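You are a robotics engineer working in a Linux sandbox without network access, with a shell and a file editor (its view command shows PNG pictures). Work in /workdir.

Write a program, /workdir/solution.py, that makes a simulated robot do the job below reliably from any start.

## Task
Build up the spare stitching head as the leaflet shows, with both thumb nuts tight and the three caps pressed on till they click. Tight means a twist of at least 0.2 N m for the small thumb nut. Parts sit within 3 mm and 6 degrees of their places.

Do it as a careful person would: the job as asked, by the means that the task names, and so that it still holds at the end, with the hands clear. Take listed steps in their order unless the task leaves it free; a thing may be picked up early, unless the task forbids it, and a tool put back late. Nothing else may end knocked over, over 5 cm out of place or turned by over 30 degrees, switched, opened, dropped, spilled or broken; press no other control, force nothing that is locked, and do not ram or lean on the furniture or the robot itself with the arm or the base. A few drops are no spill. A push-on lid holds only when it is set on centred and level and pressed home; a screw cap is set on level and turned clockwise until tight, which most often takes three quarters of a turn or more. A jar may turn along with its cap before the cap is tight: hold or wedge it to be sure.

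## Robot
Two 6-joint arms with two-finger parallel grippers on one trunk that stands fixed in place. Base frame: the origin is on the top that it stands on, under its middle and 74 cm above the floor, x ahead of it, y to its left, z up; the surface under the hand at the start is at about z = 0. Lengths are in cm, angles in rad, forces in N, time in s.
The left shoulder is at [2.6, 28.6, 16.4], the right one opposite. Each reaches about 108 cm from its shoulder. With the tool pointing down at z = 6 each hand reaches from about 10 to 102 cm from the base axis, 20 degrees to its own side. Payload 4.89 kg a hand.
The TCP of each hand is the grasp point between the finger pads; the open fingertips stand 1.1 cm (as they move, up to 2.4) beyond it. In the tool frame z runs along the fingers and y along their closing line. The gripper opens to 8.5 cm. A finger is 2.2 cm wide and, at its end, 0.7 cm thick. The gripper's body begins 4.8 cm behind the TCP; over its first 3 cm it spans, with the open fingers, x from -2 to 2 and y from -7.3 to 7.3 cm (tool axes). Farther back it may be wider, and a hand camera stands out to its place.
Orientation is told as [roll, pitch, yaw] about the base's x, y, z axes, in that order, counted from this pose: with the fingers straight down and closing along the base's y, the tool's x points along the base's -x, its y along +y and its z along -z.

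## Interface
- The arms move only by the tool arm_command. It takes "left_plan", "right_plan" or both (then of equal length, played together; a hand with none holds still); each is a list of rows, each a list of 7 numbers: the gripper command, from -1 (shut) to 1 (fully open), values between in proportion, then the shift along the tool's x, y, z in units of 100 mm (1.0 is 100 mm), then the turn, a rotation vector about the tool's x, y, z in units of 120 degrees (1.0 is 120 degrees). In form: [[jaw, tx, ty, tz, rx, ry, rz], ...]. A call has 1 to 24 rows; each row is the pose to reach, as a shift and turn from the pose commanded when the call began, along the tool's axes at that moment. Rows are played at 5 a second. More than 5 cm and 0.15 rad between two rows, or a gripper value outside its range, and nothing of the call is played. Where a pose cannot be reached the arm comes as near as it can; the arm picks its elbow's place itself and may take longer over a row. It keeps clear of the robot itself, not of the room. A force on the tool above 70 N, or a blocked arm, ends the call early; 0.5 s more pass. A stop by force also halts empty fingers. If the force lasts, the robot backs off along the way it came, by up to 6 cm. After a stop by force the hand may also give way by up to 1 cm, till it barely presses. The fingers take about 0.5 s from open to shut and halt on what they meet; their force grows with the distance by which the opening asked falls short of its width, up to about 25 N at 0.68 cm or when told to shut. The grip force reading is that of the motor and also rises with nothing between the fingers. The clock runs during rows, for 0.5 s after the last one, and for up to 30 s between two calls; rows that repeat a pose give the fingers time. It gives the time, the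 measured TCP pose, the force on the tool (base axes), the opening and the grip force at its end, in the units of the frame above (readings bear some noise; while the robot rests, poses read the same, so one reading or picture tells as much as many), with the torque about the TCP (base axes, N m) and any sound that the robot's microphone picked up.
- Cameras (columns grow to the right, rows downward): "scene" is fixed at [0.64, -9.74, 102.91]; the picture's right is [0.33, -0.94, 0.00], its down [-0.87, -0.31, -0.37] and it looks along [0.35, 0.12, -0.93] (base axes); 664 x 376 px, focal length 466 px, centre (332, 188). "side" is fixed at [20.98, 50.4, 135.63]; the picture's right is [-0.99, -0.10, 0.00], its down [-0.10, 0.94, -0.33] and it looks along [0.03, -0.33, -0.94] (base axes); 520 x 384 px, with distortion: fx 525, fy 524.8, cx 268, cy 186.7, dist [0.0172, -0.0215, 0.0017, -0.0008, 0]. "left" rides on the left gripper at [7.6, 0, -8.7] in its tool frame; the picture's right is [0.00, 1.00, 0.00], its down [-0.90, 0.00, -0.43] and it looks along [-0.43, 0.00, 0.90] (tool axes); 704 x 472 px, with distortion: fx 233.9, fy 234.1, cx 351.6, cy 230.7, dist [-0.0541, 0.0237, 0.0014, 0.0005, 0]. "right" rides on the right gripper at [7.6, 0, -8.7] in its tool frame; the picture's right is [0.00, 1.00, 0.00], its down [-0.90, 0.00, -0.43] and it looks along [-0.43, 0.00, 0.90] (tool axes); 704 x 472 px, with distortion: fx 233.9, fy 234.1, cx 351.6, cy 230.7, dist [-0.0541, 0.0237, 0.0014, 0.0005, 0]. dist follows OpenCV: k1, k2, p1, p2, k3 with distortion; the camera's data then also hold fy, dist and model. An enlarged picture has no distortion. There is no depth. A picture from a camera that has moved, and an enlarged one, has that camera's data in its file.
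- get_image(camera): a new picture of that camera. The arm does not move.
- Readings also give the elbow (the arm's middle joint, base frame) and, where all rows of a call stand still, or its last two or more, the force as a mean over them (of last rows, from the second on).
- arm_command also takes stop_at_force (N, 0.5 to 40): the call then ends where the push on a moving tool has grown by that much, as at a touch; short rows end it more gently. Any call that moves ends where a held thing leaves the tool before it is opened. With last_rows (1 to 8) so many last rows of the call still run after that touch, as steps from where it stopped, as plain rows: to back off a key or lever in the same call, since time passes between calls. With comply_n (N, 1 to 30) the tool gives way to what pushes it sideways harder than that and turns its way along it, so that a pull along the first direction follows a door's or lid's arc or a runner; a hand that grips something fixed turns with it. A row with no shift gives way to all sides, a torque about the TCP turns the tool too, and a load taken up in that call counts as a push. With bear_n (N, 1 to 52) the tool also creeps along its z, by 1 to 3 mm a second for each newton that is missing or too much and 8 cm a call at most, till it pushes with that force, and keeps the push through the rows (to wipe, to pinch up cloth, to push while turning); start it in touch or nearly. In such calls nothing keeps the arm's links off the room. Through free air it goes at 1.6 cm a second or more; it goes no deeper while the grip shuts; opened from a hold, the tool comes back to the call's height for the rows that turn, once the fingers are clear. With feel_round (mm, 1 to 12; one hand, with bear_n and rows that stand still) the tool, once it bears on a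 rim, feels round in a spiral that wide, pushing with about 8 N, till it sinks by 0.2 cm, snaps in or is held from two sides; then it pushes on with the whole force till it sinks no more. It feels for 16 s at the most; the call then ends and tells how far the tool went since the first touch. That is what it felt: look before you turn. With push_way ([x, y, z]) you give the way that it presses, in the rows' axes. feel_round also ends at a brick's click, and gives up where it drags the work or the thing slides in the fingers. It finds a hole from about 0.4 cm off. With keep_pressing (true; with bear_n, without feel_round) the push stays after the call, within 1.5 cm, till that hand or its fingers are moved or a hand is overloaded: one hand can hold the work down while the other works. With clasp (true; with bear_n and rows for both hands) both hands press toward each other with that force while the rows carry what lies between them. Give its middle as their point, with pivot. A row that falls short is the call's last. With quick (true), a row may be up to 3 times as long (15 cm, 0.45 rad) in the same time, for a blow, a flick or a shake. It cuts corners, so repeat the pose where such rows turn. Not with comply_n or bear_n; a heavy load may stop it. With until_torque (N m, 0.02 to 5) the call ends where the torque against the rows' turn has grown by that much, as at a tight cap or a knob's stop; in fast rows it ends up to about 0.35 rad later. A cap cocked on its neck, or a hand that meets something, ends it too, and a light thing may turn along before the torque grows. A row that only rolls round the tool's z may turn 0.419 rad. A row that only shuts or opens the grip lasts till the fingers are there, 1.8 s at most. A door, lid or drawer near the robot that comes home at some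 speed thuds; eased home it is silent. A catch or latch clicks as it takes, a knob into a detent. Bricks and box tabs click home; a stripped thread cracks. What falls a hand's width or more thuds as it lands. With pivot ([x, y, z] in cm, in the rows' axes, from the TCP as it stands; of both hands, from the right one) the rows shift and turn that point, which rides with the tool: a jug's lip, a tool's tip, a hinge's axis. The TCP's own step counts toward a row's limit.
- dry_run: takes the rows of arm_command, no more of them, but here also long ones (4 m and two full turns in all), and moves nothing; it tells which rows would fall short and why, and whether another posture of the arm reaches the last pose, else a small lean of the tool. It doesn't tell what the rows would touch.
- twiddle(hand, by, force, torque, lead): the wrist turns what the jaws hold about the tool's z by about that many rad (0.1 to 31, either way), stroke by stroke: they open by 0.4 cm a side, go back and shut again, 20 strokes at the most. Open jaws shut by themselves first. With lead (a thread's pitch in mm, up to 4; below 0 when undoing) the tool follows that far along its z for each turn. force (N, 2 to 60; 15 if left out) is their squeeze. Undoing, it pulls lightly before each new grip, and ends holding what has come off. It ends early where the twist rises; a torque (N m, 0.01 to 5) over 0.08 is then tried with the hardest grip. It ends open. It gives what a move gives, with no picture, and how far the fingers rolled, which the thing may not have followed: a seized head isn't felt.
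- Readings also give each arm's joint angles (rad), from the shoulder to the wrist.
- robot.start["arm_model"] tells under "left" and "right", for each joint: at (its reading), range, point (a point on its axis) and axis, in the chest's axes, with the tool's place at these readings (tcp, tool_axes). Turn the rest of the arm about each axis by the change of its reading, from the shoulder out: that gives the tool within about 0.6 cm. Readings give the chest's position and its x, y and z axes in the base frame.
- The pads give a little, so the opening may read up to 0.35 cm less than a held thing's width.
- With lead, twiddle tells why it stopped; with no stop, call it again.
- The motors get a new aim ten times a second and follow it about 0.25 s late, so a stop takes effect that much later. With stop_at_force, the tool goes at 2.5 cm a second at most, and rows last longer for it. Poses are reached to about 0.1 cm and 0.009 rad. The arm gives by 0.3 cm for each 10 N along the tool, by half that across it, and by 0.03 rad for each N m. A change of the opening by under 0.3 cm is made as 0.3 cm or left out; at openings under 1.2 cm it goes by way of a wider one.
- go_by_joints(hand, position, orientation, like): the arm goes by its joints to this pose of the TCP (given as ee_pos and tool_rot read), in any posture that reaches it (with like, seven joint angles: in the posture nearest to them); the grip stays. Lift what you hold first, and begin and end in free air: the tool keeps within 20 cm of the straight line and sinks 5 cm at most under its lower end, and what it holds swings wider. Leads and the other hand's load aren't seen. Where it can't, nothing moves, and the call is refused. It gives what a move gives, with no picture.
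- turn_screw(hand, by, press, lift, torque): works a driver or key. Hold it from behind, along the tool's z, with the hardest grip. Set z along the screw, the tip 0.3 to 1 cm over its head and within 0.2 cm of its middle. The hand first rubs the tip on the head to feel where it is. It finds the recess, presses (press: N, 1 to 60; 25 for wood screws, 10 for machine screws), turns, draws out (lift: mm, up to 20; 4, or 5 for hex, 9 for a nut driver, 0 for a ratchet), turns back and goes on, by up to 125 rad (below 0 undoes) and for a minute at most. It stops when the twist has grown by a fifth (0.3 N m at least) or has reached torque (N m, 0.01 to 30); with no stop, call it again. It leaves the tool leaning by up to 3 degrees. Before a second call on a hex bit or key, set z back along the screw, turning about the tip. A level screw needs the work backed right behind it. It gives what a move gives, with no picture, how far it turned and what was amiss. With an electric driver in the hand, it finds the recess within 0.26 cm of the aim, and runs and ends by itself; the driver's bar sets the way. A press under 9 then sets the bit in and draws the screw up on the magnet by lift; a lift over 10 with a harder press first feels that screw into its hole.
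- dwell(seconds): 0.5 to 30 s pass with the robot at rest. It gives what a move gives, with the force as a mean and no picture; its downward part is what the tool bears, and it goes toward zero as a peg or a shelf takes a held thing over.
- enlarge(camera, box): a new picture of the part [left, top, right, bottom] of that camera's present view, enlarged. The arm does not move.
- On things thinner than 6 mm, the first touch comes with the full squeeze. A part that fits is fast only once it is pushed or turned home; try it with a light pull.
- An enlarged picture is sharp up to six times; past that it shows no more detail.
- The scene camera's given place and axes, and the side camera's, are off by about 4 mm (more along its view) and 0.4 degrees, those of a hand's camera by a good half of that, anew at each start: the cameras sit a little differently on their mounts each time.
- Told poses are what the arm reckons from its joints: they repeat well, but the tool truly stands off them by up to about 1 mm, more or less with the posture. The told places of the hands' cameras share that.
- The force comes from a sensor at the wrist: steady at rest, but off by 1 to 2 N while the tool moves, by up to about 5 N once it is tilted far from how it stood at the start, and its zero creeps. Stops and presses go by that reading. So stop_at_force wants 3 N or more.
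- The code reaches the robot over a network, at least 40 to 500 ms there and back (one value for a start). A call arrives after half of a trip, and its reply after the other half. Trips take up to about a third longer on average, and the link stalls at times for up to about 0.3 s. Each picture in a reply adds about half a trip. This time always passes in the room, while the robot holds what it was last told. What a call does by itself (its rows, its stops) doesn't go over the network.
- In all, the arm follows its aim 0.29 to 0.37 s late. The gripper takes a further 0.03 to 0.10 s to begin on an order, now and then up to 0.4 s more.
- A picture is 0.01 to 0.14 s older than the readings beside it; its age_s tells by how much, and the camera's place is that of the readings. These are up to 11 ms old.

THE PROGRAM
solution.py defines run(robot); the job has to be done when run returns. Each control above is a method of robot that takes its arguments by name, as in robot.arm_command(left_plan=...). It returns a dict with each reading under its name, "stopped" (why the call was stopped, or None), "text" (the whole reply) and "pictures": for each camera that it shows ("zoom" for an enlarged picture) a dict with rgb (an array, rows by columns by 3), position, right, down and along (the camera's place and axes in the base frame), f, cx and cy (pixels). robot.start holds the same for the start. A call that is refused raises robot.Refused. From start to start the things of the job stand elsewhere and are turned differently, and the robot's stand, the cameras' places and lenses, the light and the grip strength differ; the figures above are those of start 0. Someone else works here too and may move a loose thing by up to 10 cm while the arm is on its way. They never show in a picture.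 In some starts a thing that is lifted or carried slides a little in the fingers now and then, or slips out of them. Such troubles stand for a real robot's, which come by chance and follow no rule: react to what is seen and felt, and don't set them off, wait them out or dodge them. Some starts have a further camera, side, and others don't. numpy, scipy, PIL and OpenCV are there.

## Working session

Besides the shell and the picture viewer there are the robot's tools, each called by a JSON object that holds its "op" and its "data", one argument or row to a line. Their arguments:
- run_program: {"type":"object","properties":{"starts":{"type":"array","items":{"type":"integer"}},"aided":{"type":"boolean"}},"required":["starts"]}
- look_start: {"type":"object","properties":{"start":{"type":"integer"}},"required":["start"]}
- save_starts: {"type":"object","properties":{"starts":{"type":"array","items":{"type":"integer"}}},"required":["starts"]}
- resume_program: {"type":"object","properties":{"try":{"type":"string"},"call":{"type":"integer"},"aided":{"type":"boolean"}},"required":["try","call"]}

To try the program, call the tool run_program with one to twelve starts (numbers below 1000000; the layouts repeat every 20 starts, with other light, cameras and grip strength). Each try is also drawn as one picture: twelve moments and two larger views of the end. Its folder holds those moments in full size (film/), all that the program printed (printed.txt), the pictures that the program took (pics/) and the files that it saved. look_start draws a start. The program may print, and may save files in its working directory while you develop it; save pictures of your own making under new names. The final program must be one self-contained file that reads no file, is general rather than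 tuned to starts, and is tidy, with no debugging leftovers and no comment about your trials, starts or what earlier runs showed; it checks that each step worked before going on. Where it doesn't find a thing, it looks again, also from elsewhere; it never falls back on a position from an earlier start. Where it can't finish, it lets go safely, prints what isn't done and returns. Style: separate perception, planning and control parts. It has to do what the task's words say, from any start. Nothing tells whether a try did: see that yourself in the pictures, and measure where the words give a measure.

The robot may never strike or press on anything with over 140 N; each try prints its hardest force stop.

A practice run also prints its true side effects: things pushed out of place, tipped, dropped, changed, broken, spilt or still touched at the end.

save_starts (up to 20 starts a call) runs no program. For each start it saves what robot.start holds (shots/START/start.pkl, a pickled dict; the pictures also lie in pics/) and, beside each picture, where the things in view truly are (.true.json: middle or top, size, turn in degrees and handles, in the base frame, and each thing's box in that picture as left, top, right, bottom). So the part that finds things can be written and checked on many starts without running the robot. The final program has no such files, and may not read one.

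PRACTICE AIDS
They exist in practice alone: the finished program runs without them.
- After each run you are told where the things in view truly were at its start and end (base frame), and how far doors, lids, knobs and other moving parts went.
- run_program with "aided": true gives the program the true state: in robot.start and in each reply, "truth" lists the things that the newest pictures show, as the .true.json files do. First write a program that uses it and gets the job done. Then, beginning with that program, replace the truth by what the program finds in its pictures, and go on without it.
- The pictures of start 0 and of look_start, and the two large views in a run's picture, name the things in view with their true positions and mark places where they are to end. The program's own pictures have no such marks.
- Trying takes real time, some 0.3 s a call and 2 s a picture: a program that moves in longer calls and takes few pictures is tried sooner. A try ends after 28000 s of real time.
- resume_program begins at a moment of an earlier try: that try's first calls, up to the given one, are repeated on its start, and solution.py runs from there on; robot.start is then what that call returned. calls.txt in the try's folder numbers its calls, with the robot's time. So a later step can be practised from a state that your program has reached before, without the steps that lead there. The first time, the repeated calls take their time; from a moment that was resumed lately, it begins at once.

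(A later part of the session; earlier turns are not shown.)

```bash
cd /workdir && cat src/a_head.py src/b_geometry.py src/c_models.py
```

```text
"""Builds up the spare stitching head with a two-armed robot and its hand cameras.

Perception fits edge models of the parts to pictures, planning picks grips and routes that are clear
of everything seen, and control carries out the leaflet's steps, checking each before the next.
"""

import copy
import functools
import math
import re
from dataclasses import dataclass, field

import cv2
import numpy as np
from scipy.ndimage import binary_fill_holes
from scipy.spatial.transform import Rotation


class Trouble(Exception):
    """Something did not work; the caller looks again and tries anew."""


class OutOfReach(Trouble):
    """This hand has no clear way to do it."""


# ======================================================================================
# Geometry: poses are 4 x 4 matrices, lengths are in cm
# ======================================================================================

UP = np.array([0.0, 0.0, 1.0])
TOOL_DOWN = np.diag([-1.0, 1.0, -1.0])


def pose(position=(0, 0, 0), axes=None):
    out = np.eye(4)
    out[:3, 3] = position
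    if axes is not None:
        out[:3, :3] = axes
    return out


def turn(vector):
    return cv2.Rodrigues(np.asarray(vector, float).reshape(3, 1))[0]


def turn_z(angle):
    return turn([0, 0, angle])


def turn_y(angle):
    return turn([0, angle, 0])


def turn_of(axes):
    return Rotation.from_matrix(axes).as_rotvec()


def turn_between(a, b):
    """The shortest rotation that takes direction a to direction b."""
    axis = np.cross(a, b)
    size = np.linalg.norm(axis)
    if size < 1e-9:
        return np.eye(3) if a @ b > 0 else turn(np.pi * unit(np.cross(a, [0.6, 0.8, 0.1])))
    return turn(axis / size * math.atan2(size, a @ b))


def unit(vector):
    return np.asarray(vector, float) / (np.linalg.norm(vector, axis=-1, keepdims=True) + 1e-12)


def inverse(frame):
    return pose(-frame[:3, :3].T @ frame[:3, 3], frame[:3, :3].T)


def apply(frame, points):
    return np.asarray(points, float) @ frame[:3, :3].T + frame[:3, 3]


def shifted(frame, shift):
    return pose(frame[:3, 3] + shift, frame[:3, :3])


def nudged(frame, step):
    """The frame moved by step[:3] and turned about its origin by step[3:], in the outer axes."""
    return pose(frame[:3, 3] + step[:3], turn(step[3:]) @ frame[:3, :3])


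def apart(a, b):
    """The distance and the angle between two poses."""
    return math.dist(a[:3, 3], b[:3, 3]), np.linalg.norm(turn_of(a[:3, :3].T @ b[:3, :3]))


def yaw_of(frame):
    return math.atan2(frame[1, 0], frame[0, 0])


def tilt_of(frame):
    return math.acos(min(1.0, max(-1.0, frame[2, 2])))


def wrapped(angle, period=2 * np.pi):
    return (angle + period / 2) % period - period / 2


class Shape:
    """Boxes and upright cylinders, together with the edges that a camera sees on them."""

    def __init__(self):
        self.boxes, self.cylinders = [], []
        self.lines, self.circles, self.flanks = [], [], []

    def rectangle(self, x0, x1, y0, y1, z, weight=1.0):
        corners = [(x0, y0, z), (x1, y0, z), (x1, y1, z), (x0, y1, z)]
        self.lines += [(corners[i - 1], corners[i], weight) for i in range(4)]
        return self

    def circle(self, x, y, radius, z, weight=1.0):
        self.circles.append((x, y, radius, z, weight))
        return self

    def box(self, x0, x1, y0, y1, z0, z1, top=1.0, sides=0.5, foot=0.5):
        self.boxes.append(((x0, y0, z0), (x1, y1, z1)))
        for z, weight in ((z1, top), (z0, foot)):
            if weight:
                self.rectangle(x0, x1, y0, y1, z, weight)
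        if sides:
            self.lines += [((x, y, z0), (x, y, z1), sides) for x in (x0, x1) for y in (y0, y1)]
        return self

    def cylinder(self, x, y, radius, z0, z1, top=1.0, sides=1.0, foot=0.5):
        self.cylinders.append((x, y, radius, z0, z1))
        for z, weight in ((z1, top), (z0, foot)):
            if weight:
                self.circle(x, y, radius, z, weight)
        if sides:
            self.flanks.append((x, y, radius, z0, z1, sides))
        return self

    def edges(self, eye, spacing):
        """Points, tangents and weights along all edges, for a camera at eye."""
        lines = list(self.lines)
        for x, y, radius, z0, z1, weight in self.flanks:
            reach = math.hypot(eye[0] - x, eye[1] - y)
            half = math.acos(min(1.0, radius / max(reach, 1e-6)))
            for angle in math.atan2(eye[1] - y, eye[0] - x) + np.array([half, -half]):
                u, v = x + radius * math.cos(angle), y + radius * math.sin(angle)
                lines.append(((u, v, z0), (u, v, z1), weight if half > 0.5 else 0.0))
        points, tangents, weights = [], [], []
        for a, b, weight in lines:
            a, b = np.array(a, float), np.array(b, float)
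            length = math.dist(a, b)
            count = max(2, round(length / spacing))
            points.append(a + np.outer((np.arange(count) + 0.7) / (count + 0.4), b - a))
            tangents.append(np.broadcast_to((b - a) / length, (count, 3)))
            weights.append(np.full(count, weight))
        for x, y, radius, z, weight in self.circles:
            count = max(12, round(2 * np.pi * radius / spacing))
            angle = np.arange(count) * 2 * np.pi / count
            cos, sin = np.cos(angle), np.sin(angle)
            points.append(np.column_stack([x + radius * cos, y + radius * sin, np.full(count, z)]))
            tangents.append(np.column_stack([-sin, cos, np.zeros(count)]))
            weights.append(np.full(count, weight))
        return np.vstack(points), np.vstack(tangents), np.concatenate(weights)

    def hides(self, points, eye, grow=-0.01):
        """Which of the points this shape hides from a camera at eye."""
        ray = eye - points
        ray = np.where(np.abs(ray) < 1e-9, 1e-9, ray)
        hidden = np.zeros(len(points), bool)
        if self.boxes:
            boxes = np.array(self.boxes, float)[:, :, None, :]
            a, b = (boxes[:, 0] - grow - points) / ray, (boxes[:, 1] + grow - points) / ray
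            enter, leave = np.minimum(a, b).max(2), np.maximum(a, b).min(2)
            hidden |= (np.maximum(enter, 0) < np.minimum(leave, 1)).any(0)
        if self.cylinders:
            x, y, radius, z0, z1 = np.array(self.cylinders, float).T[:, :, None]
            dx, dy = points[:, 0] - x, points[:, 1] - y
            flat = ray[:, 0] ** 2 + ray[:, 1] ** 2
            middle = -(dx * ray[:, 0] + dy * ray[:, 1]) / flat
            square = middle ** 2 - (dx ** 2 + dy ** 2 - (radius + grow) ** 2) / flat
            half = np.sqrt(np.maximum(square, 0))
            a, b = (z0 - grow - points[:, 2]) / ray[:, 2], (z1 + grow - points[:, 2]) / ray[:, 2]
            enter = np.maximum(np.maximum(middle - half, np.minimum(a, b)), 0)
            leave = np.minimum(np.minimum(middle + half, np.maximum(a, b)), 1)
            hidden |= ((square > 0) & (enter < leave)).any(0)
        return hidden

    def distance(self, points):
        """Signed distance from each point to the shape."""
        best = np.full(len(points), np.inf)
        for low, high in self.boxes:
            gap = np.maximum(np.array(low) - points, points - np.array(high))
            best = np.minimum(best, np.linalg.norm(np.maximum(gap, 0), axis=1) + np.minimum(gap.max(1), 0))
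        for x, y, radius, z0, z1 in self.cylinders:
            side = np.hypot(points[:, 0] - x, points[:, 1] - y) - radius
            end = np.maximum(z0 - points[:, 2], points[:, 2] - z1)
            outside = np.hypot(np.maximum(side, 0), np.maximum(end, 0))
            best = np.minimum(best, outside + np.minimum(np.maximum(side, end), 0))
        return best

    def bounds(self):
        corners = [corner for box in self.boxes for corner in box]
        corners += [corner for x, y, r, z0, z1 in self.cylinders for corner in ((x - r, y - r, z0), (x + r, y + r, z1))]
        return np.min(corners, 0), np.max(corners, 0)

    def skin(self, spacing):
        """Points all over the surface."""
        def spaced(low, high):
            return np.linspace(low, high, math.ceil((high - low) / spacing) + 1)

        points = []
        for low, high in self.boxes:
            grid = np.stack(np.meshgrid(*map(spaced, low, high)), -1).reshape(-1, 3)
            points.append(grid[((grid == low) | (grid == high)).any(1)])
        for x, y, radius, z0, z1 in self.cylinders:
            angles = np.linspace(0, 2 * np.pi, 4 * math.ceil(radius * 2 / spacing), endpoint=False)
            points.append([(x + radius * math.cos(angle), y + radius * math.sin(angle), z)
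                           for angle in angles for z in spaced(z0, z1)])
        return np.vstack(points)


def clearance(solids, points, enough=1.0):
    """The least distance from the points to the solids (pairs of a shape and its pose), up to enough."""
    least = enough
    for shape, frame in solids:
        local, (low, high) = apply(inverse(frame), points), shape.bounds
        local = local[((local > low - enough) & (local < high + enough)).all(1)]
        if len(local):
            least = min(least, shape.distance(local).min())
    return least


# ======================================================================================
# Models: the gripper, the head's body and its parts (origin in the middle of the foot)
# ======================================================================================

MAX_OPENING = 8.53
CAMERA_PLACE = (7.6, 0.0, -8.7)
BOARD_TOP = 1.2
BOARD_SIZE = (32.0, 84.0)
DECK = 3.0
LEAFLET_HEIGHT, LEAFLET_LEAN = 30.5, 0.55
STUDS = [(-11.0, 4.0), (-11.0, -4.0)]
FEED_PINS = [(6.0, 1.75), (6.0, -1.75)]
WIRE_PINS = [(12.2, -0.9), (10.2, 0.9), (14.2, 0.9)]
SHAFT = (0.7, 0.0)
CRANK_HOLE = (-0.75, 0.0)
CRANK_PIN = (0.95, 0.0)
DRIVER_PIN = (4.15, 0.0)


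def finger_reach(gap):
    """How far the fingertips stand beyond the TCP at this opening."""
    return math.sqrt(5.75 ** 2 - (3.7 - (MAX_OPENING - gap) / 2) ** 2) - 3.32


def gripper_shape(gap):
    """Fingers, linkage and palm in the tool frame."""
    tip, pad = finger_reach(gap), gap / 2
    shape = Shape()
    for inner, outer, half, z0, z1 in ((pad, pad + 0.75, 1.1, tip - 1.4, tip),
                                       (pad, pad + 1.5, 1.1, tip - 3.75, tip - 1.4),
                                       (pad, pad + 3.2, 1.4, -4.8, tip - 3.3),
                                       (min(pad, 1.0), pad + 1.6, 2.0, -4.8, tip - 3.9)):
        shape.box(-half, half, inner, outer, z0, z1).box(-half, half, -outer, -inner, z0, z1)
    span = 6.4 + 0.9 * gap / MAX_OPENING
    return shape.box(-2.0, 2.0, -span, span, -7.8, -4.8).cylinder(0, 0, 4.2, -20.0, -6.3)


@functools.cache
def gripper_points(gap):
    """Points on the gripper and its camera, close together on the fingers."""
    fine, coarse = gripper_shape(gap).skin(0.38), gripper_shape(gap).box(4.0, 9.7, -1.7, 1.7, -11.8, -8.0).skin(1.3)
    return np.vstack([fine[fine[:, 2] > -1.0], coarse[coarse[:, 2] <= -1.0]])


def body_shape():
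    shape = Shape()
    shape.boxes += BLOCK.boxes
    for x0, x1, y0, y1 in ((-15.1, -2.95, 1.675, 2.66), (-15.1, -2.95, -2.66, -1.675),
                           (-15.1, -14.6, -1.7, 1.7), (-3.45, -2.95, -1.7, 1.7)):
        shape.box(x0, x1, y0, y1, 3.0, 3.53, top=0, sides=0, foot=0)
    shape.rectangle(-15.09, -2.95, -2.655, 2.655, 3.53, 0.5).rectangle(-14.585, -3.445, -1.675, 1.675, 3.53, 0.5)
    shape.rectangle(-1.5, 3.5, -4.8, -3.4, 3.0)
    for x, y in STUDS:
        shape.cylinder(x, y, 0.8, 3.0, 5.25, foot=0).cylinder(x, y, 0.295, 5.25, 7.5, top=0, foot=0)
        shape.circle(x, y, 0.2, 7.6).circle(-5.0, 1.1 * y, 0.51, 3.04).circle(14.3, 1.1 * y, 0.51, 3.04)
    for x, y in FEED_PINS:
        shape.cylinder(x, y, 0.9, 3.0, 3.6, foot=0).cylinder(x, y, 0.4, 3.6, 5.7, top=0, foot=0).circle(x, y, 0.3, 5.82)
    for x, y in WIRE_PINS:
        shape.cylinder(x, y, 0.5, 3.0, 3.3, foot=0).cylinder(x, y, 0.25, 3.3, 4.7, top=0, foot=0)
        shape.circle(x, y, 0.145, 4.8)
    return shape.cylinder(*SHAFT, 1.1, 3.0, 4.0, foot=0).box(0.325, 1.075, -0.375, 0.375, 4.0, 5.12, top=0.5, foot=0)


def with_pin(shape, at, z0, z1):
    return shape.cylinder(*at, 0.3, z0, z1 - 0.1, top=0, foot=0).circle(*at, 0.2, z1)


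def ring_shape(radius, height, bore, bevel=0.0):
    shape = Shape().cylinder(0, 0, radius, 0, height, top=0, foot=0)
    shape.circle(0, 0, radius, bevel, 0.5).circle(0, 0, radius - bevel, height).circle(0, 0, bore, height)
    if bevel:
        shape.circle(0, 0, radius, height - bevel, 0.3)
    return shape.circle(0, 0, bore, 0)


def cap_shape(radius, bore):
    shape = Shape().cylinder(0, 0, radius, 0, 1.0, foot=1.0).cylinder(0, 0, 0.4 * radius, 1.0, 1.17, 0, 0, 0)
    return shape.circle(0, 0, bore, 0)


# Colours as ranges of log(red / green), log(blue / green) and log brightness, each less that of the board's wood.
COLOURS = {"wood": ((-0.09, -0.12, -0.7), (0.07, 0.09, 0.5)), "brown": ((0.03, -0.25, -1.3), (0.3, 0.06, -0.15)),
           "black": ((-0.22, 0.1, -2.5), (0.0, 0.4, -0.55)), "white": ((-0.12, 0.07, -0.45), (-0.01, 0.21, 0.7)),
           "steel": ((-0.24, 0.13, -0.8), (-0.03, 0.33, 0.6)), "red": ((0.5, -0.15, -1.7), (1.6, 0.4, 0.0)),
           "yellow": ((0.0, -1.4, -1.2), (0.3, -0.45, 0.2)), "brass": ((-0.05, -0.85, -1.0), (0.2, -0.3, 0.4)),
           "orange": ((-0.12, -0.55, -1.1), (0.6, 0.08, 0.6)), "blue": ((-0.7, 0.4, -1.3), (-0.25, 1.0, 0.4)),
           "green": ((-0.85, -0.3, -1.2), (-0.25, 0.01, 0.2)), "paper": ((-0.17, -0.3, -0.9), (0.3, 0.4, 0.8))}


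@dataclass(eq=False)
class Kind:
    """One sort of part."""
    name: str
    count: int
    colour: str
    shape: Shape
    length: float        # along x, across the fingers
    width: float         # along y, between the fingers
    height: float        # without a pin
    tip: float           # how high above the foot the fingertips end
    waist: float = 0.0   # for a round part: where along its axis it is held when it has to be turned over
    flips: bool = False  # whether it is the same upside down
    keyed: bool = False  # whether its two ends differ

    def __post_init__(self):
        self.round = self.waist > 0
        self.centre = np.array([0.0, 0.0, self.height / 2])
        self.radius = self.width / 2 if self.round else math.hypot(self.length, self.width) / 2
        self.skin = self.shape.skin(0.4)

    def posed(self, centre, axes):
        return pose(centre - axes @ self.centre, axes)

    def lying(self):
        """The ways in which it can lie on a table, as turns about y: upright, on its side, upside down."""
        return [0.0] if not self.round else [0.0, np.pi / 2] if self.flips else [0.0, np.pi / 2, np.pi]

    def rest_height(self, axes):
        """How high its centre is when it touches a table in this orientation."""
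        return -((self.skin - self.centre) @ axes[2]).min()


def pierced_box(length, width, height, holes=()):
    shape = Shape().box(-length / 2, length / 2, -width / 2, width / 2, 0, height)
    for x, radius in holes:
        shape.circle(x, 0, radius, height)
    return shape


BENDER = Kind("bender bar", 1, "black", pierced_box(11.0, 3.2, 1.4).rectangle(-5.1, 5.1, -0.74, 0.74, 1.4),
              11.0, 3.2, 1.4, 0.7)
CRANK = Kind("crank arm", 1, "yellow", with_pin(pierced_box(3.7, 2.2, 1.2), CRANK_PIN, 1.2, 2.8)
             .rectangle(-1.19, -0.31, -0.44, 0.44, 1.2), 3.7, 2.2, 1.2, 0.25, keyed=True)
DRIVER = Kind("driver bar", 1, "blue", with_pin(pierced_box(9.78, 1.37, 1.75), DRIVER_PIN, 1.75, 2.9),
              9.78, 1.4, 1.75, 1.05, keyed=True)
LINK = Kind("drive link", 1, "orange", pierced_box(7.64, 1.78, 0.8, [(-2.925, 0.37), (2.925, 0.37)]),
            7.64, 1.8, 0.8, 0.12, flips=True)
PLATE = Kind("face plate", 1, "green", pierced_box(10.4, 4.4, 0.8, [(-4.0, 0.39), (4.0, 0.39), (0.0, 0.66)]),
             10.4, 4.4, 0.8, 0.12, flips=True)
WIRE_ROLLER = Kind("wire roller", 3, "white", ring_shape(0.8, 1.2, 0.29), 1.6, 1.6, 1.2, 0.22, 0.6, flips=True)
FEED_ROLLER = Kind("feed roller", 2, "steel", ring_shape(1.7, 1.4, 0.45, 0.1), 3.4, 3.4, 1.4, 0.25, 0.7, flips=True)
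CRANK_CAP = Kind("crank cap", 1, "red", cap_shape(0.745, 0.33), 1.5, 1.5, 1.2, 0.25, 0.5)
ROLLER_CAP = Kind("roller cap", 2, "black", cap_shape(0.845, 0.43), 1.7, 1.7, 1.2, 0.25, 0.5)
NUT = Kind("thumb nut", 2, "brass", Shape().cylinder(0, 0, 1.288, 0.38, 1.4).cylinder(0, 0, 0.7, 0, 0.38, top=0)
           .circle(0, 0, 0.33, 1.4, 2.0).circle(0, 0, 0.33, 0, 2.0), 2.6, 2.6, 1.4, 0.45, 0.9)
SWIVEL = Kind("wire swivel", 1, "steel", Shape().cylinder(0, 0, 0.58, 0, 0.8, top=0).cylinder(0, 0, 1.0, 0.8, 1.1)
              .cylinder(0, 0, 0.7, 1.1, 2.3, top=0, foot=0.3).circle(0, 0, 0.6, 2.4), 1.4, 1.4, 2.4, 1.3, 2.15)
HOLDER = Kind("swivel's holder", 1, "brown", pierced_box(2.8, 2.8, 0.9, [(0.0, 0.66)]), 2.8, 2.8, 0.9, 0.0)
KINDS = [BENDER, CRANK, DRIVER, LINK, PLATE, WIRE_ROLLER, FEED_ROLLER, CRANK_CAP, ROLLER_CAP, NUT, SWIVEL, HOLDER]
BLOCK = pierced_box(31.0, 11.0, DECK)
BODY = body_shape()
BOARD = pierced_box(*BOARD_SIZE, BOARD_TOP)
TABLE = Shape().box(-200, 200, -200, 200, -10, 0)
SHOULDERS = Shape().cylinder(6, 42, 8.5, 0, 26).cylinder(6, -42, 8.5, 0, 26)
ROBOT = copy.deepcopy(SHOULDERS).cylinder(0, 0, 5.8, 0, 14).box(0, 7.5, -3, 3, 6, 14).box(-8, 2, -3, 3, 0, 50)


@dataclass(eq=False)
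class Part:
    """A part where it was last seen."""
    kind: Kind
    frame: np.ndarray
    score: float = 0.0
    beyond: set = field(default_factory=set)  # the hands that found no way to it

    @property
    def centre(self):
        return apply(self.frame, self.kind.centre)

    @property
    def solid(self):
        return self.kind.shape, self.frame


@dataclass(eq=False)
class Step:
    """One part's place on the body."""
    kind: Kind
    seat: np.ndarray     # its pose in the body's frame
    missed: float        # the least height above the seat at which it stops when it misses its pin or pocket
    loose: float = 0.0   # the height above the seat at which it stops until it is pressed or screwed home
    finish: str = ""


LEAFLET_STEPS = [
    Step(BENDER, pose([-9.02, 0, DECK]), 0.53),
    Step(CRANK, pose([SHAFT[0], SHAFT[1] - CRANK_HOLE[0], 4.0], turn_z(np.pi / 2)), 1.05),
    Step(DRIVER, pose([-9.05, 0, 3.43]), 0.95),
    Step(LINK, pose([-2.1, 0.85, 5.2], turn_z(0.295)), 1.1),
    *(Step(WIRE_ROLLER, pose([*pin, 3.3]), 1.5) for pin in WIRE_PINS),
    *(Step(FEED_ROLLER, pose([*pin, 3.6]), 2.2) for pin in FEED_PINS),
    *(Step(ROLLER_CAP, pose([*pin, 5.03]), 0.77, 0.15, "press") for pin in FEED_PINS),
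    Step(CRANK_CAP, pose([SHAFT[0], 1.7, 6.03]), 0.77, 0.15, "press"),
    Step(PLATE, pose([STUDS[0][0], 0, 5.25], turn_z(np.pi / 2)), 2.3),
    *(Step(NUT, pose([*stud, 6.05]), 1.5, 0.62, "screw") for stud in STUDS),
    Step(SWIVEL, pose([STUDS[0][0], 0, 5.25]), 0.8)]


def placed(fitted, body):
    """The fitted parts, whose poses are kept in the body's frame, as solids: pairs of a shape and its pose."""
    return [(step.kind.shape, body @ frame) for step, frame in fitted.items()]
```

```bash
cd /workdir && cat src/d_fit.py
```

```text
# ======================================================================================
# Perception: fitting models to the edges in pictures
# ======================================================================================

class View:
    """A picture without distortion, with its camera's place and the gripper that stands in it."""

    def __init__(self, picture, mount, tool, gap):
        self.matrix = np.array([[picture["f"], 0, picture["cx"]], [0, picture.get("fy", picture["f"]), picture["cy"]],
                                [0, 0, 1]])
        self.rgb = np.ascontiguousarray(picture["rgb"])
        if "dist" in picture:
            self.rgb = cv2.undistort(self.rgb, self.matrix, np.array(picture["dist"], float))
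        left, _, right = np.linalg.svd(np.column_stack([picture["right"], picture["down"], picture["along"]]))
        self.told = pose(picture["position"], left @ right)
        self.camera = self.told @ mount
        self.tool, self.gripper = tool, gripper_shape(gap)
        self.smoothed = {}

    @property
    def eye(self):
        return self.camera[:3, 3]

    def in_tool_frame(self):
        view = copy.copy(self)
        view.camera, view.tool = inverse(self.tool) @ self.camera, np.eye(4)
        return view

    def project(self, points):
        rays = (np.asarray(points, float) - self.eye) @ self.camera[:3, :3] @ self.matrix.T
        return rays[..., :2] / np.maximum(rays[..., 2:], 1e-3)

    def contains(self, pixels, margin=0):
        return ((pixels >= margin) & (pixels <= np.array(self.rgb.shape[1::-1]) - 1 - margin)).all(-1)

    def scale(self, point):
        """Pixels to the cm at this point."""
        return self.matrix[0, 0] / max((point - self.eye) @ self.camera[:3, 2], 1.0)

    def sample(self, pixels, blur):
        if blur not in self.smoothed:
            self.smoothed[blur] = cv2.GaussianBlur(self.rgb.astype(np.float32), (0, 0), blur)
        flat = pixels.reshape(len(pixels), -1, 2).astype(np.float32)
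        values = cv2.remap(self.smoothed[blur], flat, None, cv2.INTER_LINEAR, borderMode=cv2.BORDER_REPLICATE)
        return values.reshape(*pixels.shape[:-1], 3)

    def edge_field(self, blur):
        if ("edges", blur) not in self.smoothed:
            self.smoothed["edges", blur] = edge_field(self.rgb, blur)
        return self.smoothed["edges", blur]

    def hidden(self, points, others=(), grow=0.04):
        """Which of the points lie behind the gripper or one of the other things."""
        hidden = np.zeros(len(points), bool)
        for shape, frame in [(self.gripper, self.tool), *others]:
            back = inverse(frame)
            hidden |= shape.hides(apply(back, points), apply(back, self.eye), grow)
        return hidden

    def outline(self, shape, frame, others=(), spacing=0.12):
        """The model's edge points in sight: in the base frame, as pixels, with their normals and weights."""
        eye = apply(inverse(frame), self.eye)
        points, tangents, weights = shape.edges(eye, spacing)
        keep = (weights > 0) & ~shape.hides(points, eye)
        points, tangents, weights = apply(frame, points[keep]), tangents[keep] @ frame[:3, :3].T, weights[keep]
        pixels = self.project(points)
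        keep = self.contains(pixels, 4)
        keep[keep] = ~self.hidden(points[keep], others)
        points, pixels = points[keep], pixels[keep]
        along = (self.project(points + 0.01 * tangents[keep]) - pixels) / 0.01
        length = np.linalg.norm(along, axis=1)
        weights = weights[keep] * np.minimum(1.0, length / self.scale(frame[:3, 3]))
        return points, pixels, unit(along[:, ::-1] * [-1, 1]), weights

    def contrast(self, pixels, normals, reach, stride=1.0):
        """How sharply the colour changes across each edge, at offsets from -reach to reach strides."""
        offsets = np.arange(-reach - 1, reach + 2) * stride
        across = pixels[:, None] + offsets[:, None] * normals[:, None]
        along = (normals[:, ::-1] * [-1.5, 1.5] * stride)[:, None]
        profile = sum(self.sample(across + k * along, max(0.9, 0.7 * stride)) for k in (-1, 0, 1)) / 3
        change = np.linalg.norm(profile[:, 2:] - profile[:, :-2], axis=2)
        return change / (0.5 * (profile[:, 2:] + profile[:, :-2]).mean(2) + 40)

    def nearest_edges(self, pixels, normals, radius):
        """The offset along each normal to the likeliest edge within the radius, and how clear that edge is."""
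        stride = max(1, int(radius / 8))
        reach = math.ceil(radius / stride) + 1
        contrast = self.contrast(pixels, normals, reach, stride)
        before, here, after = contrast[:, :-2], contrast[:, 1:-1], contrast[:, 2:]
        offsets = np.arange(1 - reach, reach)
        merit = np.sqrt(here) * (here >= before) * (here > after) * np.exp(-(offsets / reach) ** 2)
        rows, best = np.arange(len(pixels)), merit.argmax(1)
        a, b, c = before[rows, best], here[rows, best], after[rows, best]
        fraction = np.clip(0.5 * (a - c) / np.minimum(a - 2 * b + c, -1e-6), -0.5, 0.5)
        return (offsets[best] + fraction) * stride, clarity(b) * (merit.max(1) > 0)

    def leverage(self, points, normals):
        """How many pixels each edge moves along its normal for a cm of the point, in base axes."""
        local = (points - self.eye) @ self.camera[:3, :3]
        depth = local[:, 2:]
        slope = np.hstack([normals, -(normals * local[:, :2]).sum(1, keepdims=True) / depth])
        return (slope * self.matrix[0, 0] / depth) @ self.camera[:3, :3].T


def clarity(contrast):
    return contrast ** 2 / (contrast ** 2 + 0.05 ** 2)


def edge_field(rgb, blur):
    """For each pixel a complex number: its angle is twice the direction of the edge there, its size how clear it is."""
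    smooth = cv2.GaussianBlur(np.log(rgb.astype(np.float32) + 30), (0, 0), blur)
    slope = (cv2.Sobel(smooth, -1, 1, 0) + 1j * cv2.Sobel(smooth, -1, 0, 1)) * np.float32(blur / 8)
    energy = (np.abs(slope) ** 2).sum(2)
    return (slope ** 2).sum(2) / (energy + 0.5 * cv2.GaussianBlur(energy, (0, 0), 2.5 * blur) + 0.03 ** 2)


def edge_pattern(normals, weights):
    """What the edge field is multiplied by to give the share of these edges that it bears out."""
    return (normals[:, 0] - 1j * normals[:, 1]) ** 2 * weights / max(weights.sum(), 1e-6)


def scan(shape, frame, views, shifts, others=(), grain=0.06):
    """The one of the shifts that lays the shape best on the edges in the views; gives that pose and its merit."""
    merit = np.zeros(len(shifts))
    for view in views:
        points, pixels, normals, weights = view.outline(shape, frame, others, spacing=0.25)
        if len(points):
            middle = points.mean(0)
            edges = view.edge_field(max(1, round(grain * view.scale(middle))))
            moves, pattern = view.project(middle + shifts) - view.project(middle), edge_pattern(normals, weights)
            for batch in np.array_split(np.arange(len(shifts)), 1 + len(shifts) // 400):
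                moved = np.clip((pixels + moves[batch, None]).round().astype(int), 0, np.array(edges.shape[::-1]) - 1)
                merit[batch] += (edges[moved[..., 1], moved[..., 0]] @ pattern).real / len(views)
    return shifted(frame, shifts[merit.argmax()]), merit.max()


def lattice(x, y, z, step):
    """Shifts of up to x, y and z either way."""
    ranges = [np.arange(-round(reach / step), round(reach / step) + 1) * step for reach in (x, y, z)]
    return np.stack(np.meshgrid(*ranges), -1).reshape(-1, 3)


def robust_step(slopes, offsets, weights, stiffness, drift, tolerance):
    """Least squares with a prior, in which offsets far beyond the tolerance lose their say."""
    step = np.zeros(slopes.shape[1])
    for width in (2.0, 1.4, 1.0, 1.0):
        trust = weights / (1 + ((offsets - slopes @ step) / (width * tolerance)) ** 2) ** 2
        step = np.linalg.solve(slopes.T @ (slopes * trust[:, None]) + np.diag(stiffness),
                               slopes.T @ (trust * offsets) - stiffness * drift)
    return step


def fit(shape, frame, views, spread, radii=(0.3, 0.2, 0.1, 0.05, 0.03), others=(), spacing=0.12):
    """The pose near frame at which the shape's edges lie on those in the views.

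    spread tells how far it may stray (three shifts and three turns, base axes); radii are in cm.
    """
    start, stiffness = frame, 1 / np.square(spread)
    for radius in radii:
        slopes, offsets, weights, tolerances = [], [], [], []
        for view in views:
            points, pixels, normals, weight = view.outline(shape, frame, others, spacing)
            if len(points) < 6:
                continue
            reach = max(2.5, radius * view.scale(frame[:3, 3]))
            offset, clear = view.nearest_edges(pixels, normals, reach)
            lever = view.leverage(points, normals)
            slopes.append(np.hstack([lever, np.cross(points - frame[:3, 3], lever)]))
            offsets.append(offset)
            weights.append(weight * clear * 0.2)
            tolerances.append(np.full(len(points), reach / 2.5))
        if not slopes:
            break
        drift = np.concatenate([frame[:3, 3] - start[:3, 3], turn_of(frame[:3, :3] @ start[:3, :3].T)])
        frame = nudged(frame, robust_step(np.vstack(slopes), np.concatenate(offsets), np.concatenate(weights),
                                          stiffness, drift, np.concatenate(tolerances)))
    return frame


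def support(shape, frame, views, others=(), spacing=0.12):
    """The share of the shape's edges that the views bear out, that share for the least borne out direction of edge,
    and the length of edge in sight."""
    directions = np.exp(1j * np.arange(8) * np.pi / 8)
    found = least = total = 0.0
    for view in views:
        _, pixels, normals, weights = view.outline(shape, frame, others, spacing)
        if len(pixels):
            slack = max(1.5, 0.035 * view.scale(frame[:3, 3]))
            offsets, clear = view.nearest_edges(pixels, normals, 2 * slack)
            borne = clear * np.exp(-(offsets / slack) ** 4)
            facing = weights * (np.column_stack([directions.real, directions.imag]) @ normals.T) ** 4
            least += weights.sum() * ((facing @ borne + 0.5) / (facing.sum(1) + 1.0)).min()
            found += weights @ borne
            total += weights.sum()
    return found / max(total, 1e-6), least / max(total, 1e-6), total * spacing


def calibrate(views, body, others):
    """Fit the camera's place on its hand together with the body's pose, from views at several turns of the wrist.

    Gives how well the worst view agrees, the body's pose and the camera's offset from its told place.
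    """
    for view in views:
        view.camera = view.told
    shifts = [scan(BODY, body, [view], lattice(2.4, 2.4, 0, 0.1), others, 0.1)[0][:2, 3] - body[:2, 3]
              for view in views]
    causes = np.vstack([np.hstack([np.eye(2), -view.tool[:2, :2]]) for view in views])
    rough = np.linalg.lstsq(causes, np.concatenate(shifts), rcond=None)[0]
    body, mount = shifted(body, [*rough[:2], 0]), pose(views[0].told[:3, :3].T @ views[0].tool[:3, :2] @ rough[2:])
    stiffness = 1 / np.square([2, 2, 0.01, 0.001, 0.001, 0.2, 0.3, 0.3, 0.3, 0.006, 0.006, 0.006])
    for radius in (0.4, 0.3, 0.2, 0.15, 0.1, 0.07, 0.05, 0.04):
        slopes, offsets, weights = [], [], []
        for view in views:
            view.camera = view.told @ mount
            points, pixels, normals, weight = view.outline(BODY, body, others, 0.2)
            reach = max(2.5, radius * view.scale(body[:3, 3]))
            offset, clear = view.nearest_edges(pixels, normals, reach)
            lever, axes = view.leverage(points, normals), view.told[:3, :3]
            slopes.append(np.hstack([lever, np.cross(points - body[:3, 3], lever), -lever @ axes,
                                     -np.cross(points - view.eye, lever) @ axes]))
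            offsets.append(offset)
            weights.append(weight * clear * 0.2)
        drift = np.concatenate([np.zeros(6), mount[:3, 3], turn_of(mount[:3, :3])])
        step = robust_step(np.vstack(slopes), np.concatenate(offsets), np.concatenate(weights), stiffness, drift,
                           reach / 2.5)
        body, mount = nudged(body, step[:6]), nudged(mount, step[6:])
    for view in views:
        view.camera = view.told @ mount
    return min(support(BODY, body, [view], others)[0] for view in views), body, mount
```

```bash
cd /workdir && cat src/e_find.py
```

```text
# ======================================================================================
# Perception: finding the things on the table
# ======================================================================================

PITCH = 0.15
GRID = np.stack(np.meshgrid(np.arange(-6, 70, PITCH), np.arange(-58, 74, PITCH), [BOARD_TOP]), -1)[:, :, 0]


def tints(rgb):
    red, green, blue = np.moveaxis(np.log(rgb + 4.0), -1, 0)
    return np.stack([red - green, blue - green, (red + green + blue) / 3], -1)


def has_colour(relative_tints, colour):
    low, high = COLOURS[colour]
    return ((relative_tints >= low) & (relative_tints <= high)).all(-1)


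def disc(diameter):
    size = 2 * round(diameter / PITCH / 2) + 1
    return cv2.getStructuringElement(cv2.MORPH_ELLIPSE, (size, size))


def largest_patch(mask):
    """The x and y of the grid points in the mask's largest connected patch."""
    count, labels, stats, _ = cv2.connectedComponentsWithStats(mask.astype(np.uint8))
    return GRID[labels == 1 + stats[1:, cv2.CC_STAT_AREA].argmax()][:, :2] if count > 1 else np.zeros((0, 2))


def rectangle_round(points, height):
    """The pose of the least rectangle round the points, with x along its longer side, and its size."""
    middle, size, degrees = cv2.minAreaRect(points.astype(np.float32))
    yaw = math.radians(degrees) + (np.pi / 2 if size[1] > size[0] else 0.0)
    return pose([*middle, height], turn_z(yaw)), sorted(size, reverse=True)


def best_of(trials):
    return max(trials, key=lambda trial: trial[1])[0]


def shadow_of(shape, frame, eye, grow=0.3):
    """The grid points that the shape hides from the eye."""
    coarse, back = GRID[2::5, 2::5], inverse(frame)
    hidden = shape.hides(apply(back, coarse.reshape(-1, 3)), apply(back, eye), grow)
    return cv2.resize(hidden.reshape(coarse.shape[:2]).astype(np.uint8), GRID.shape[1::-1]) > 0


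class TopView:
    """A picture from high above, redrawn on the plane of the board."""

    def __init__(self, view):
        self.view = view
        pixels = view.project(GRID)
        self.seen = view.contains(pixels, 5)
        self.seen &= ~shadow_of(view.gripper, view.tool, view.eye) & ~shadow_of(ROBOT, np.eye(4), view.eye, 0)
        rgb = view.sample(pixels, 0.9)
        self.tints, self.edges = tints(rgb), edge_field(rgb, 0.8) * self.seen
        lit = self.tints[self.seen & (rgb[..., 1] > 60)]
        self.wood = np.median(lit[lit[:, 0] > np.percentile(lit[:, 0], 92) - 0.08], axis=0)

    def coloured(self, colour):
        return self.seen & has_colour(self.tints - self.wood, colour)

    def candidates(self, kind, allowed):
        """Likely places of a kind of part: points on the board's plane, each with an orientation."""
        patch = disc(min(kind.width, 2.4))
        share = cv2.filter2D(np.float32(self.coloured(kind.colour)), -1, patch / patch.sum())
        weight = allowed * np.minimum(2 * share, 1)
        cells, margin = np.argwhere(weight > 0.4), round(kind.radius / PITCH) + 3
        if not len(cells):
            return
        window = tuple(slice(max(low - margin, 0), high + margin) for low, high in zip(cells.min(0), cells.max(0)))
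        for lying in kind.lying():
            count = round(11 * kind.radius) if not kind.round else 8 if lying == np.pi / 2 else 1
            turns = [turn_z(np.pi * i / count) @ turn_y(lying) for i in range(count)]
            merits = np.array([match_from_above(kind.shape, axes, self.edges[window]) for axes in turns])
            merit = merits.max(0) * weight[window]
            peaks = map(tuple, np.argwhere((merit > 0.12) & (merit == cv2.dilate(merit, disc(2.0)))))
            for peak in sorted(peaks, key=lambda peak: -merit[peak])[:kind.count + (3 if kind.round else 1)]:
                yield GRID[window][peak], turns[merits[:, peak[0], peak[1]].argmax()]


def match_from_above(shape, axes, edges):
    """How well the shape, so turned and seen from straight above, lies on a top view's edges at each point."""
    eye = axes[2] * 1e4 + 1.0
    points, tangents, weights = shape.edges(eye, PITCH)
    tangents = (tangents @ axes.T)[:, :2]
    weights = weights * ~shape.hides(points, eye) * np.linalg.norm(tangents, axis=1)
    cells = (points @ axes.T)[:, :2] / PITCH
    cells -= (cells.max(0) + cells.min(0)) / 2
    reach = math.ceil(np.abs(cells).max())
    pattern = np.zeros((2 * reach + 1,) * 2, np.complex64)
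    columns, rows = (cells.round().astype(int) + reach).T
    np.add.at(pattern, (rows, columns), edge_pattern(unit(tangents[:, ::-1] * [-1, 1]), weights))
    return (cv2.filter2D(edges.real.copy(), -1, pattern.real.copy())
            - cv2.filter2D(edges.imag.copy(), -1, pattern.imag.copy()))


def opened(mask, diameter):
    """The mask without what is narrower than the diameter."""
    return cv2.morphologyEx(mask.astype(np.uint8), cv2.MORPH_OPEN, disc(diameter)) > 0


def find_wood(tops):
    return np.any([opened(top.coloured("wood"), 1.2) for top in tops], 0)


def find_board(tops):
    """The board's pose; None if the views do not show all of it."""
    points = largest_patch(find_wood(tops))
    if len(points):
        frame, size = rectangle_round(points, 0.0)
        if np.allclose(size, BOARD_SIZE[::-1], atol=4.0):
            return pose(frame[:3, 3], turn_z(wrapped(yaw_of(frame) - np.pi / 2, np.pi)))
    return None


def on_board(board, points, margin=0.0):
    return (np.abs(apply(inverse(board), points)[..., :2]) < np.array(BOARD_SIZE) / 2 - margin).all(-1)


def find_body(tops, board, fitted, last):
    """The pose of the head's body: where it last was, or else as the one large thing on the board."""
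    covered = on_board(board, GRID) & np.any([top.seen for top in tops], 0) & ~find_wood(tops)
    points = largest_patch(opened(binary_fill_holes(opened(covered, 2.0)), 8.0))
    guesses = [] if last is None else [last]
    if len(points):
        rough = rectangle_round(points, BOARD_TOP)[0]
        guesses += [rough @ pose(axes=turn_z(half + step * 0.015)) for half in (0, np.pi) for step in range(-6, 7)]
    if guesses:
        views = [max((top.view for top in tops), key=lambda view: view.outline(BODY, guesses[-1], (), 0.5)[3].sum())]
        shifts = lattice(2.0, 2.0, 0, 0.14)
        frame = best_of([scan(BODY, guess, views, shifts, placed(fitted, guess), 0.1) for guess in guesses])
        others = placed(fitted, frame)
        frame = fit(BODY, frame, views, [1, 1, 0.001, 0.001, 0.001, 0.1], (0.25, 0.15, 0.1), others, 0.25)
        if support(BODY, frame, views, others)[0] > 0.5:
            return frame
    raise Trouble("the head's body was not found")


def find_leaflet(tops, board):
    """The leaflet as a slab that leans back from its foot line behind the board: a list of one solid, or of none."""
    behind = apply(inverse(board), GRID)[..., 0] - BOARD_SIZE[0] / 2
    paper = np.any([top.coloured("paper") for top in tops], 0) & (behind > 0.6) & (behind < 12)
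    points = largest_patch(opened(paper, 0.6))
    across, first, depth = np.unique(points[:, 1], return_index=True, return_counts=True)
    deep = np.maximum.reduceat(points[:, 0], first) - points[first, 0] > 4.5 if len(points) else depth
    if deep.sum() * PITCH < 12:
        return []
    foot = np.column_stack([points[first, 0], across])[deep]
    dx, dy, x, y = cv2.fitLine(foot.astype(np.float32), cv2.DIST_L1, 0, 0.01, 0.01).ravel()
    frame = pose([x, y, 0.0], turn_z(-math.atan(dx / dy)) @ turn_y(LEAFLET_LEAN))
    return [(Shape().box(0, 5.0, foot[0, 1] - y, foot[-1, 1] - y, 0, LEAFLET_HEIGHT), frame)]


def colour_share(kind, frame, views, wood):
    """The share of the part's upper side that has its colour in the views."""
    points = apply(frame, (kind.skin[kind.skin[:, 2] <= kind.height] - kind.centre) * 0.8 + kind.centre)
    points = points[points[:, 2] >= points[:, 2].max() - 0.35 * np.ptp(points[:, 2])]
    shares = []
    for view in views:
        pixels = view.project(points)
        pixels = pixels[view.contains(pixels) & ~view.hidden(points)]
        if len(pixels):
            shares.append(has_colour(tints(view.sample(pixels, 0.9)) - wood, kind.colour).mean())
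    return max(shares, default=0.0)


def likeness(kind, frame, views, wood, others=()):
    """How much what the views show there is this kind of part, from 0 to 1."""
    borne, least, length = support(kind.shape, frame, views, others)
    coloured = min(1.0, 0.4 + 1.5 * colour_share(kind, frame, views, wood))
    return (borne + least) / 2 * min(1.0, length / (3 * kind.radius)) * coloured


def find_parts(top, scene, kinds):
    """All that look like loose parts of these kinds in one top view, where they were last seen or anywhere else."""
    view, fixed = top.view, [*scene.assembly(), *scene.leaflet]
    for part in scene.loose:
        if part.kind in kinds and view.contains(view.project(part.centre), 10):
            yield refined(part.kind, part.centre, part.frame[:3, :3], top)
    allowed = np.ones(GRID.shape[:2], bool)
    for shape, frame in scene.leaflet:
        allowed &= ~shadow_of(shape, frame, view.eye)
    deck = shadow_of(BODY, scene.body, view.eye, 0)
    for region in (allowed & ~deck, deck):
        for kind in kinds:
            for point, axes in top.candidates(kind, region):
                ground = BOARD_TOP + DECK if region is deck else scene.ground(point)
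                centre = point + (view.eye - point) * (ground + kind.height * 0.8 - point[2]) / (view.eye[2] - point[2])
                centre[2] = ground + kind.rest_height(axes)
                part = refined(kind, centre, axes, top)
                part.score *= 0.75 if region is deck else 1.0
                if clearance(fixed, part.centre[None]) > 0.3:
                    yield part


def refined(kind, centre, axes, top):
    """A candidate fitted to the top view: as it is, end for end, or else leaning, as on the board's edge."""
    best = Part(kind, kind.posed(centre, axes))
    level = [turn_z(half) @ axes for half in (0, np.pi)]
    ways = np.arange(8) * np.pi / 4 if kind.round else (0, np.pi)
    leaning = [turn(0.42 * turn_z(way) @ axes[:, 0]) @ axes for way in ways]
    for turns, sunk in ((level, 0.0), (leaning, 0.3)):
        guesses = [kind.posed(centre - sunk * UP, turned) for turned in turns]
        frame = best_of([scan(kind.shape, guess, [top.view], lattice(0.7, 0.7, 0, 0.1)) for guess in guesses])
        frame = fit(kind.shape, frame, [top.view], [0.3, 0.3, 0.1, 0.08, 0.08, 0.1], (0.2, 0.12, 0.1))
        score = likeness(kind, frame, [top.view], top.wood)
        if score > best.score + 0.03:
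            best = Part(kind, frame, score)
        if not 0.3 < best.score < 0.75 or kind.radius < 1.2 or abs(axes[2, 2]) < 0.5:
            break
    return best


def orientations(kind, guess):
    """How a part may lie: the plain ways, and the leaning ones."""
    ways = np.arange(16) * np.pi / 8
    if kind.round:
        plain = [turn_y(lying) for lying in kind.lying() if lying != np.pi / 2]
        tilts = (0.5, np.pi / 2) if kind.flips else (0.5, np.pi / 2, np.pi - 0.5)
        return [guess[:3, :3], *plain], [turn_z(way) @ turn_y(tilt) for tilt in tilts for way in ways]
    plain = [turn_z(yaw_of(guess) + half + slight / kind.radius)
             for half in (0, np.pi)[:1 + kind.keyed] for slight in (-0.25, 0, 0.25)]
    leans = [turn_z(way) @ turn_y(tilt) @ turn_z(-way) for tilt in (0.14, 0.26, 0.42) for way in ways[::2]]
    return [guess[:3, :3], *plain], [axes @ lean for axes in plain for lean in leans]


def locate(kind, guess, views, wood, others, floor):
    """The part near the guessed pose, however it lies on the floor's solids, from close views out of two directions."""
    centre, best = apply(guess, kind.centre), Part(kind, guess)
    shifts = lattice(max(1.5, 0.3 * kind.length), 1.5, 1.35, 0.15) @ turn_z(yaw_of(guess)).T
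    radii = (0.45, 0.3, 0.2, 0.15, 0.1, 0.07, 0.05, 0.03)[0 if kind.radius > 3 else 2:]
    for turns in orientations(kind, guess):
        trials = [scan(kind.shape, kind.posed(centre, axes), views, shifts, others, 0.07) for axes in turns]
        for frame, _ in sorted(trials, key=lambda trial: -trial[1])[:6]:
            frame = scan(kind.shape, frame, views, lattice(0.6, 0.6, 0.6, 0.1), others, 0.07)[0]
            frame = fit(kind.shape, frame, views, [0.5, 0.5, 0.5, 0.3, 0.3, 0.3], radii, others)
            sunk = -clearance(floor, apply(frame, kind.skin))
            score = likeness(kind, frame, views, wood, others) * (1 - np.clip(2 * (sunk - 0.15), 0, 0.8))
            if score > best.score:
                best = Part(kind, frame, score)
        if best.score > 0.7:
            break
    best.frame = levelled(kind, best.frame, views, others)
    return best


def levelled(kind, frame, views, others):
    """The pose set exactly level if it nearly is, and with its upper face up if the two faces are alike."""
    centre, axes = apply(frame, kind.centre), frame[:3, :3]
    if kind.flips and axes[2, 2] < 0:
        axes = axes @ turn([np.pi, 0, 0])
    vertical = UP * np.sign(axes[2, 2])
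    if math.dist(axes[:, 2], vertical) > max(0.035, 0.11 / kind.radius):
        return kind.posed(centre, axes)
    frame = kind.posed(centre, turn_between(axes[:, 2], vertical) @ axes)
    return fit(kind.shape, frame, views, [0.3, 0.3, 0.3, 1e-4, 1e-4, 0.1], (0.07, 0.04), others)


def measure_hold(kind, held, view):
    """The part's pose in the tool frame, which may have slid or swung from the expected one; and its support."""
    view, centre = view.in_tool_frame(), apply(held, kind.centre)
    sight = unit(centre - view.eye)
    shifts = lattice(1.2, 0.1, 0, 0.05) @ np.array([np.cross([0, 1, 0], sight), [0, 1, 0], sight])
    swings = sorted(np.arange(-8, 9) * 0.06, key=abs)
    trials = [scan(kind.shape, kind.posed(centre, turn_y(swing) @ held[:3, :3]), [view], shifts) for swing in swings]
    frame = best_of([(frame, merit - 0.15 * abs(swing)) for (frame, merit), swing in zip(trials, swings)])
    slid = 0.03 + math.dist(apply(frame, kind.centre), centre)
    frame = fit(kind.shape, frame, [view], [slid, 0.05, slid, 0.003, 0.1, 0.003], (0.1, 0.07, 0.05, 0.03), spacing=0.08)
    borne = support(kind.shape, frame, [view])[0]
    if apart(frame, held)[1] < max(0.025, 0.07 / kind.radius):
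        frame = kind.posed(apply(frame, kind.centre), held[:3, :3])
    return frame, borne


def measure_body(body, view, others):
    """The body's pose in a close view, and its support."""
    body = pose([*body[:2, 3], BOARD_TOP], turn_z(yaw_of(body)))
    body = scan(BODY, body, [view], lattice(0.6, 0.6, 0, 0.06), others)[0]
    body = fit(BODY, body, [view], [0.1, 0.1, 0.05, 1e-4, 1e-4, 0.02], (0.15, 0.1, 0.06, 0.04), others, 0.2)
    return body, support(BODY, body, [view], others)[0]
```

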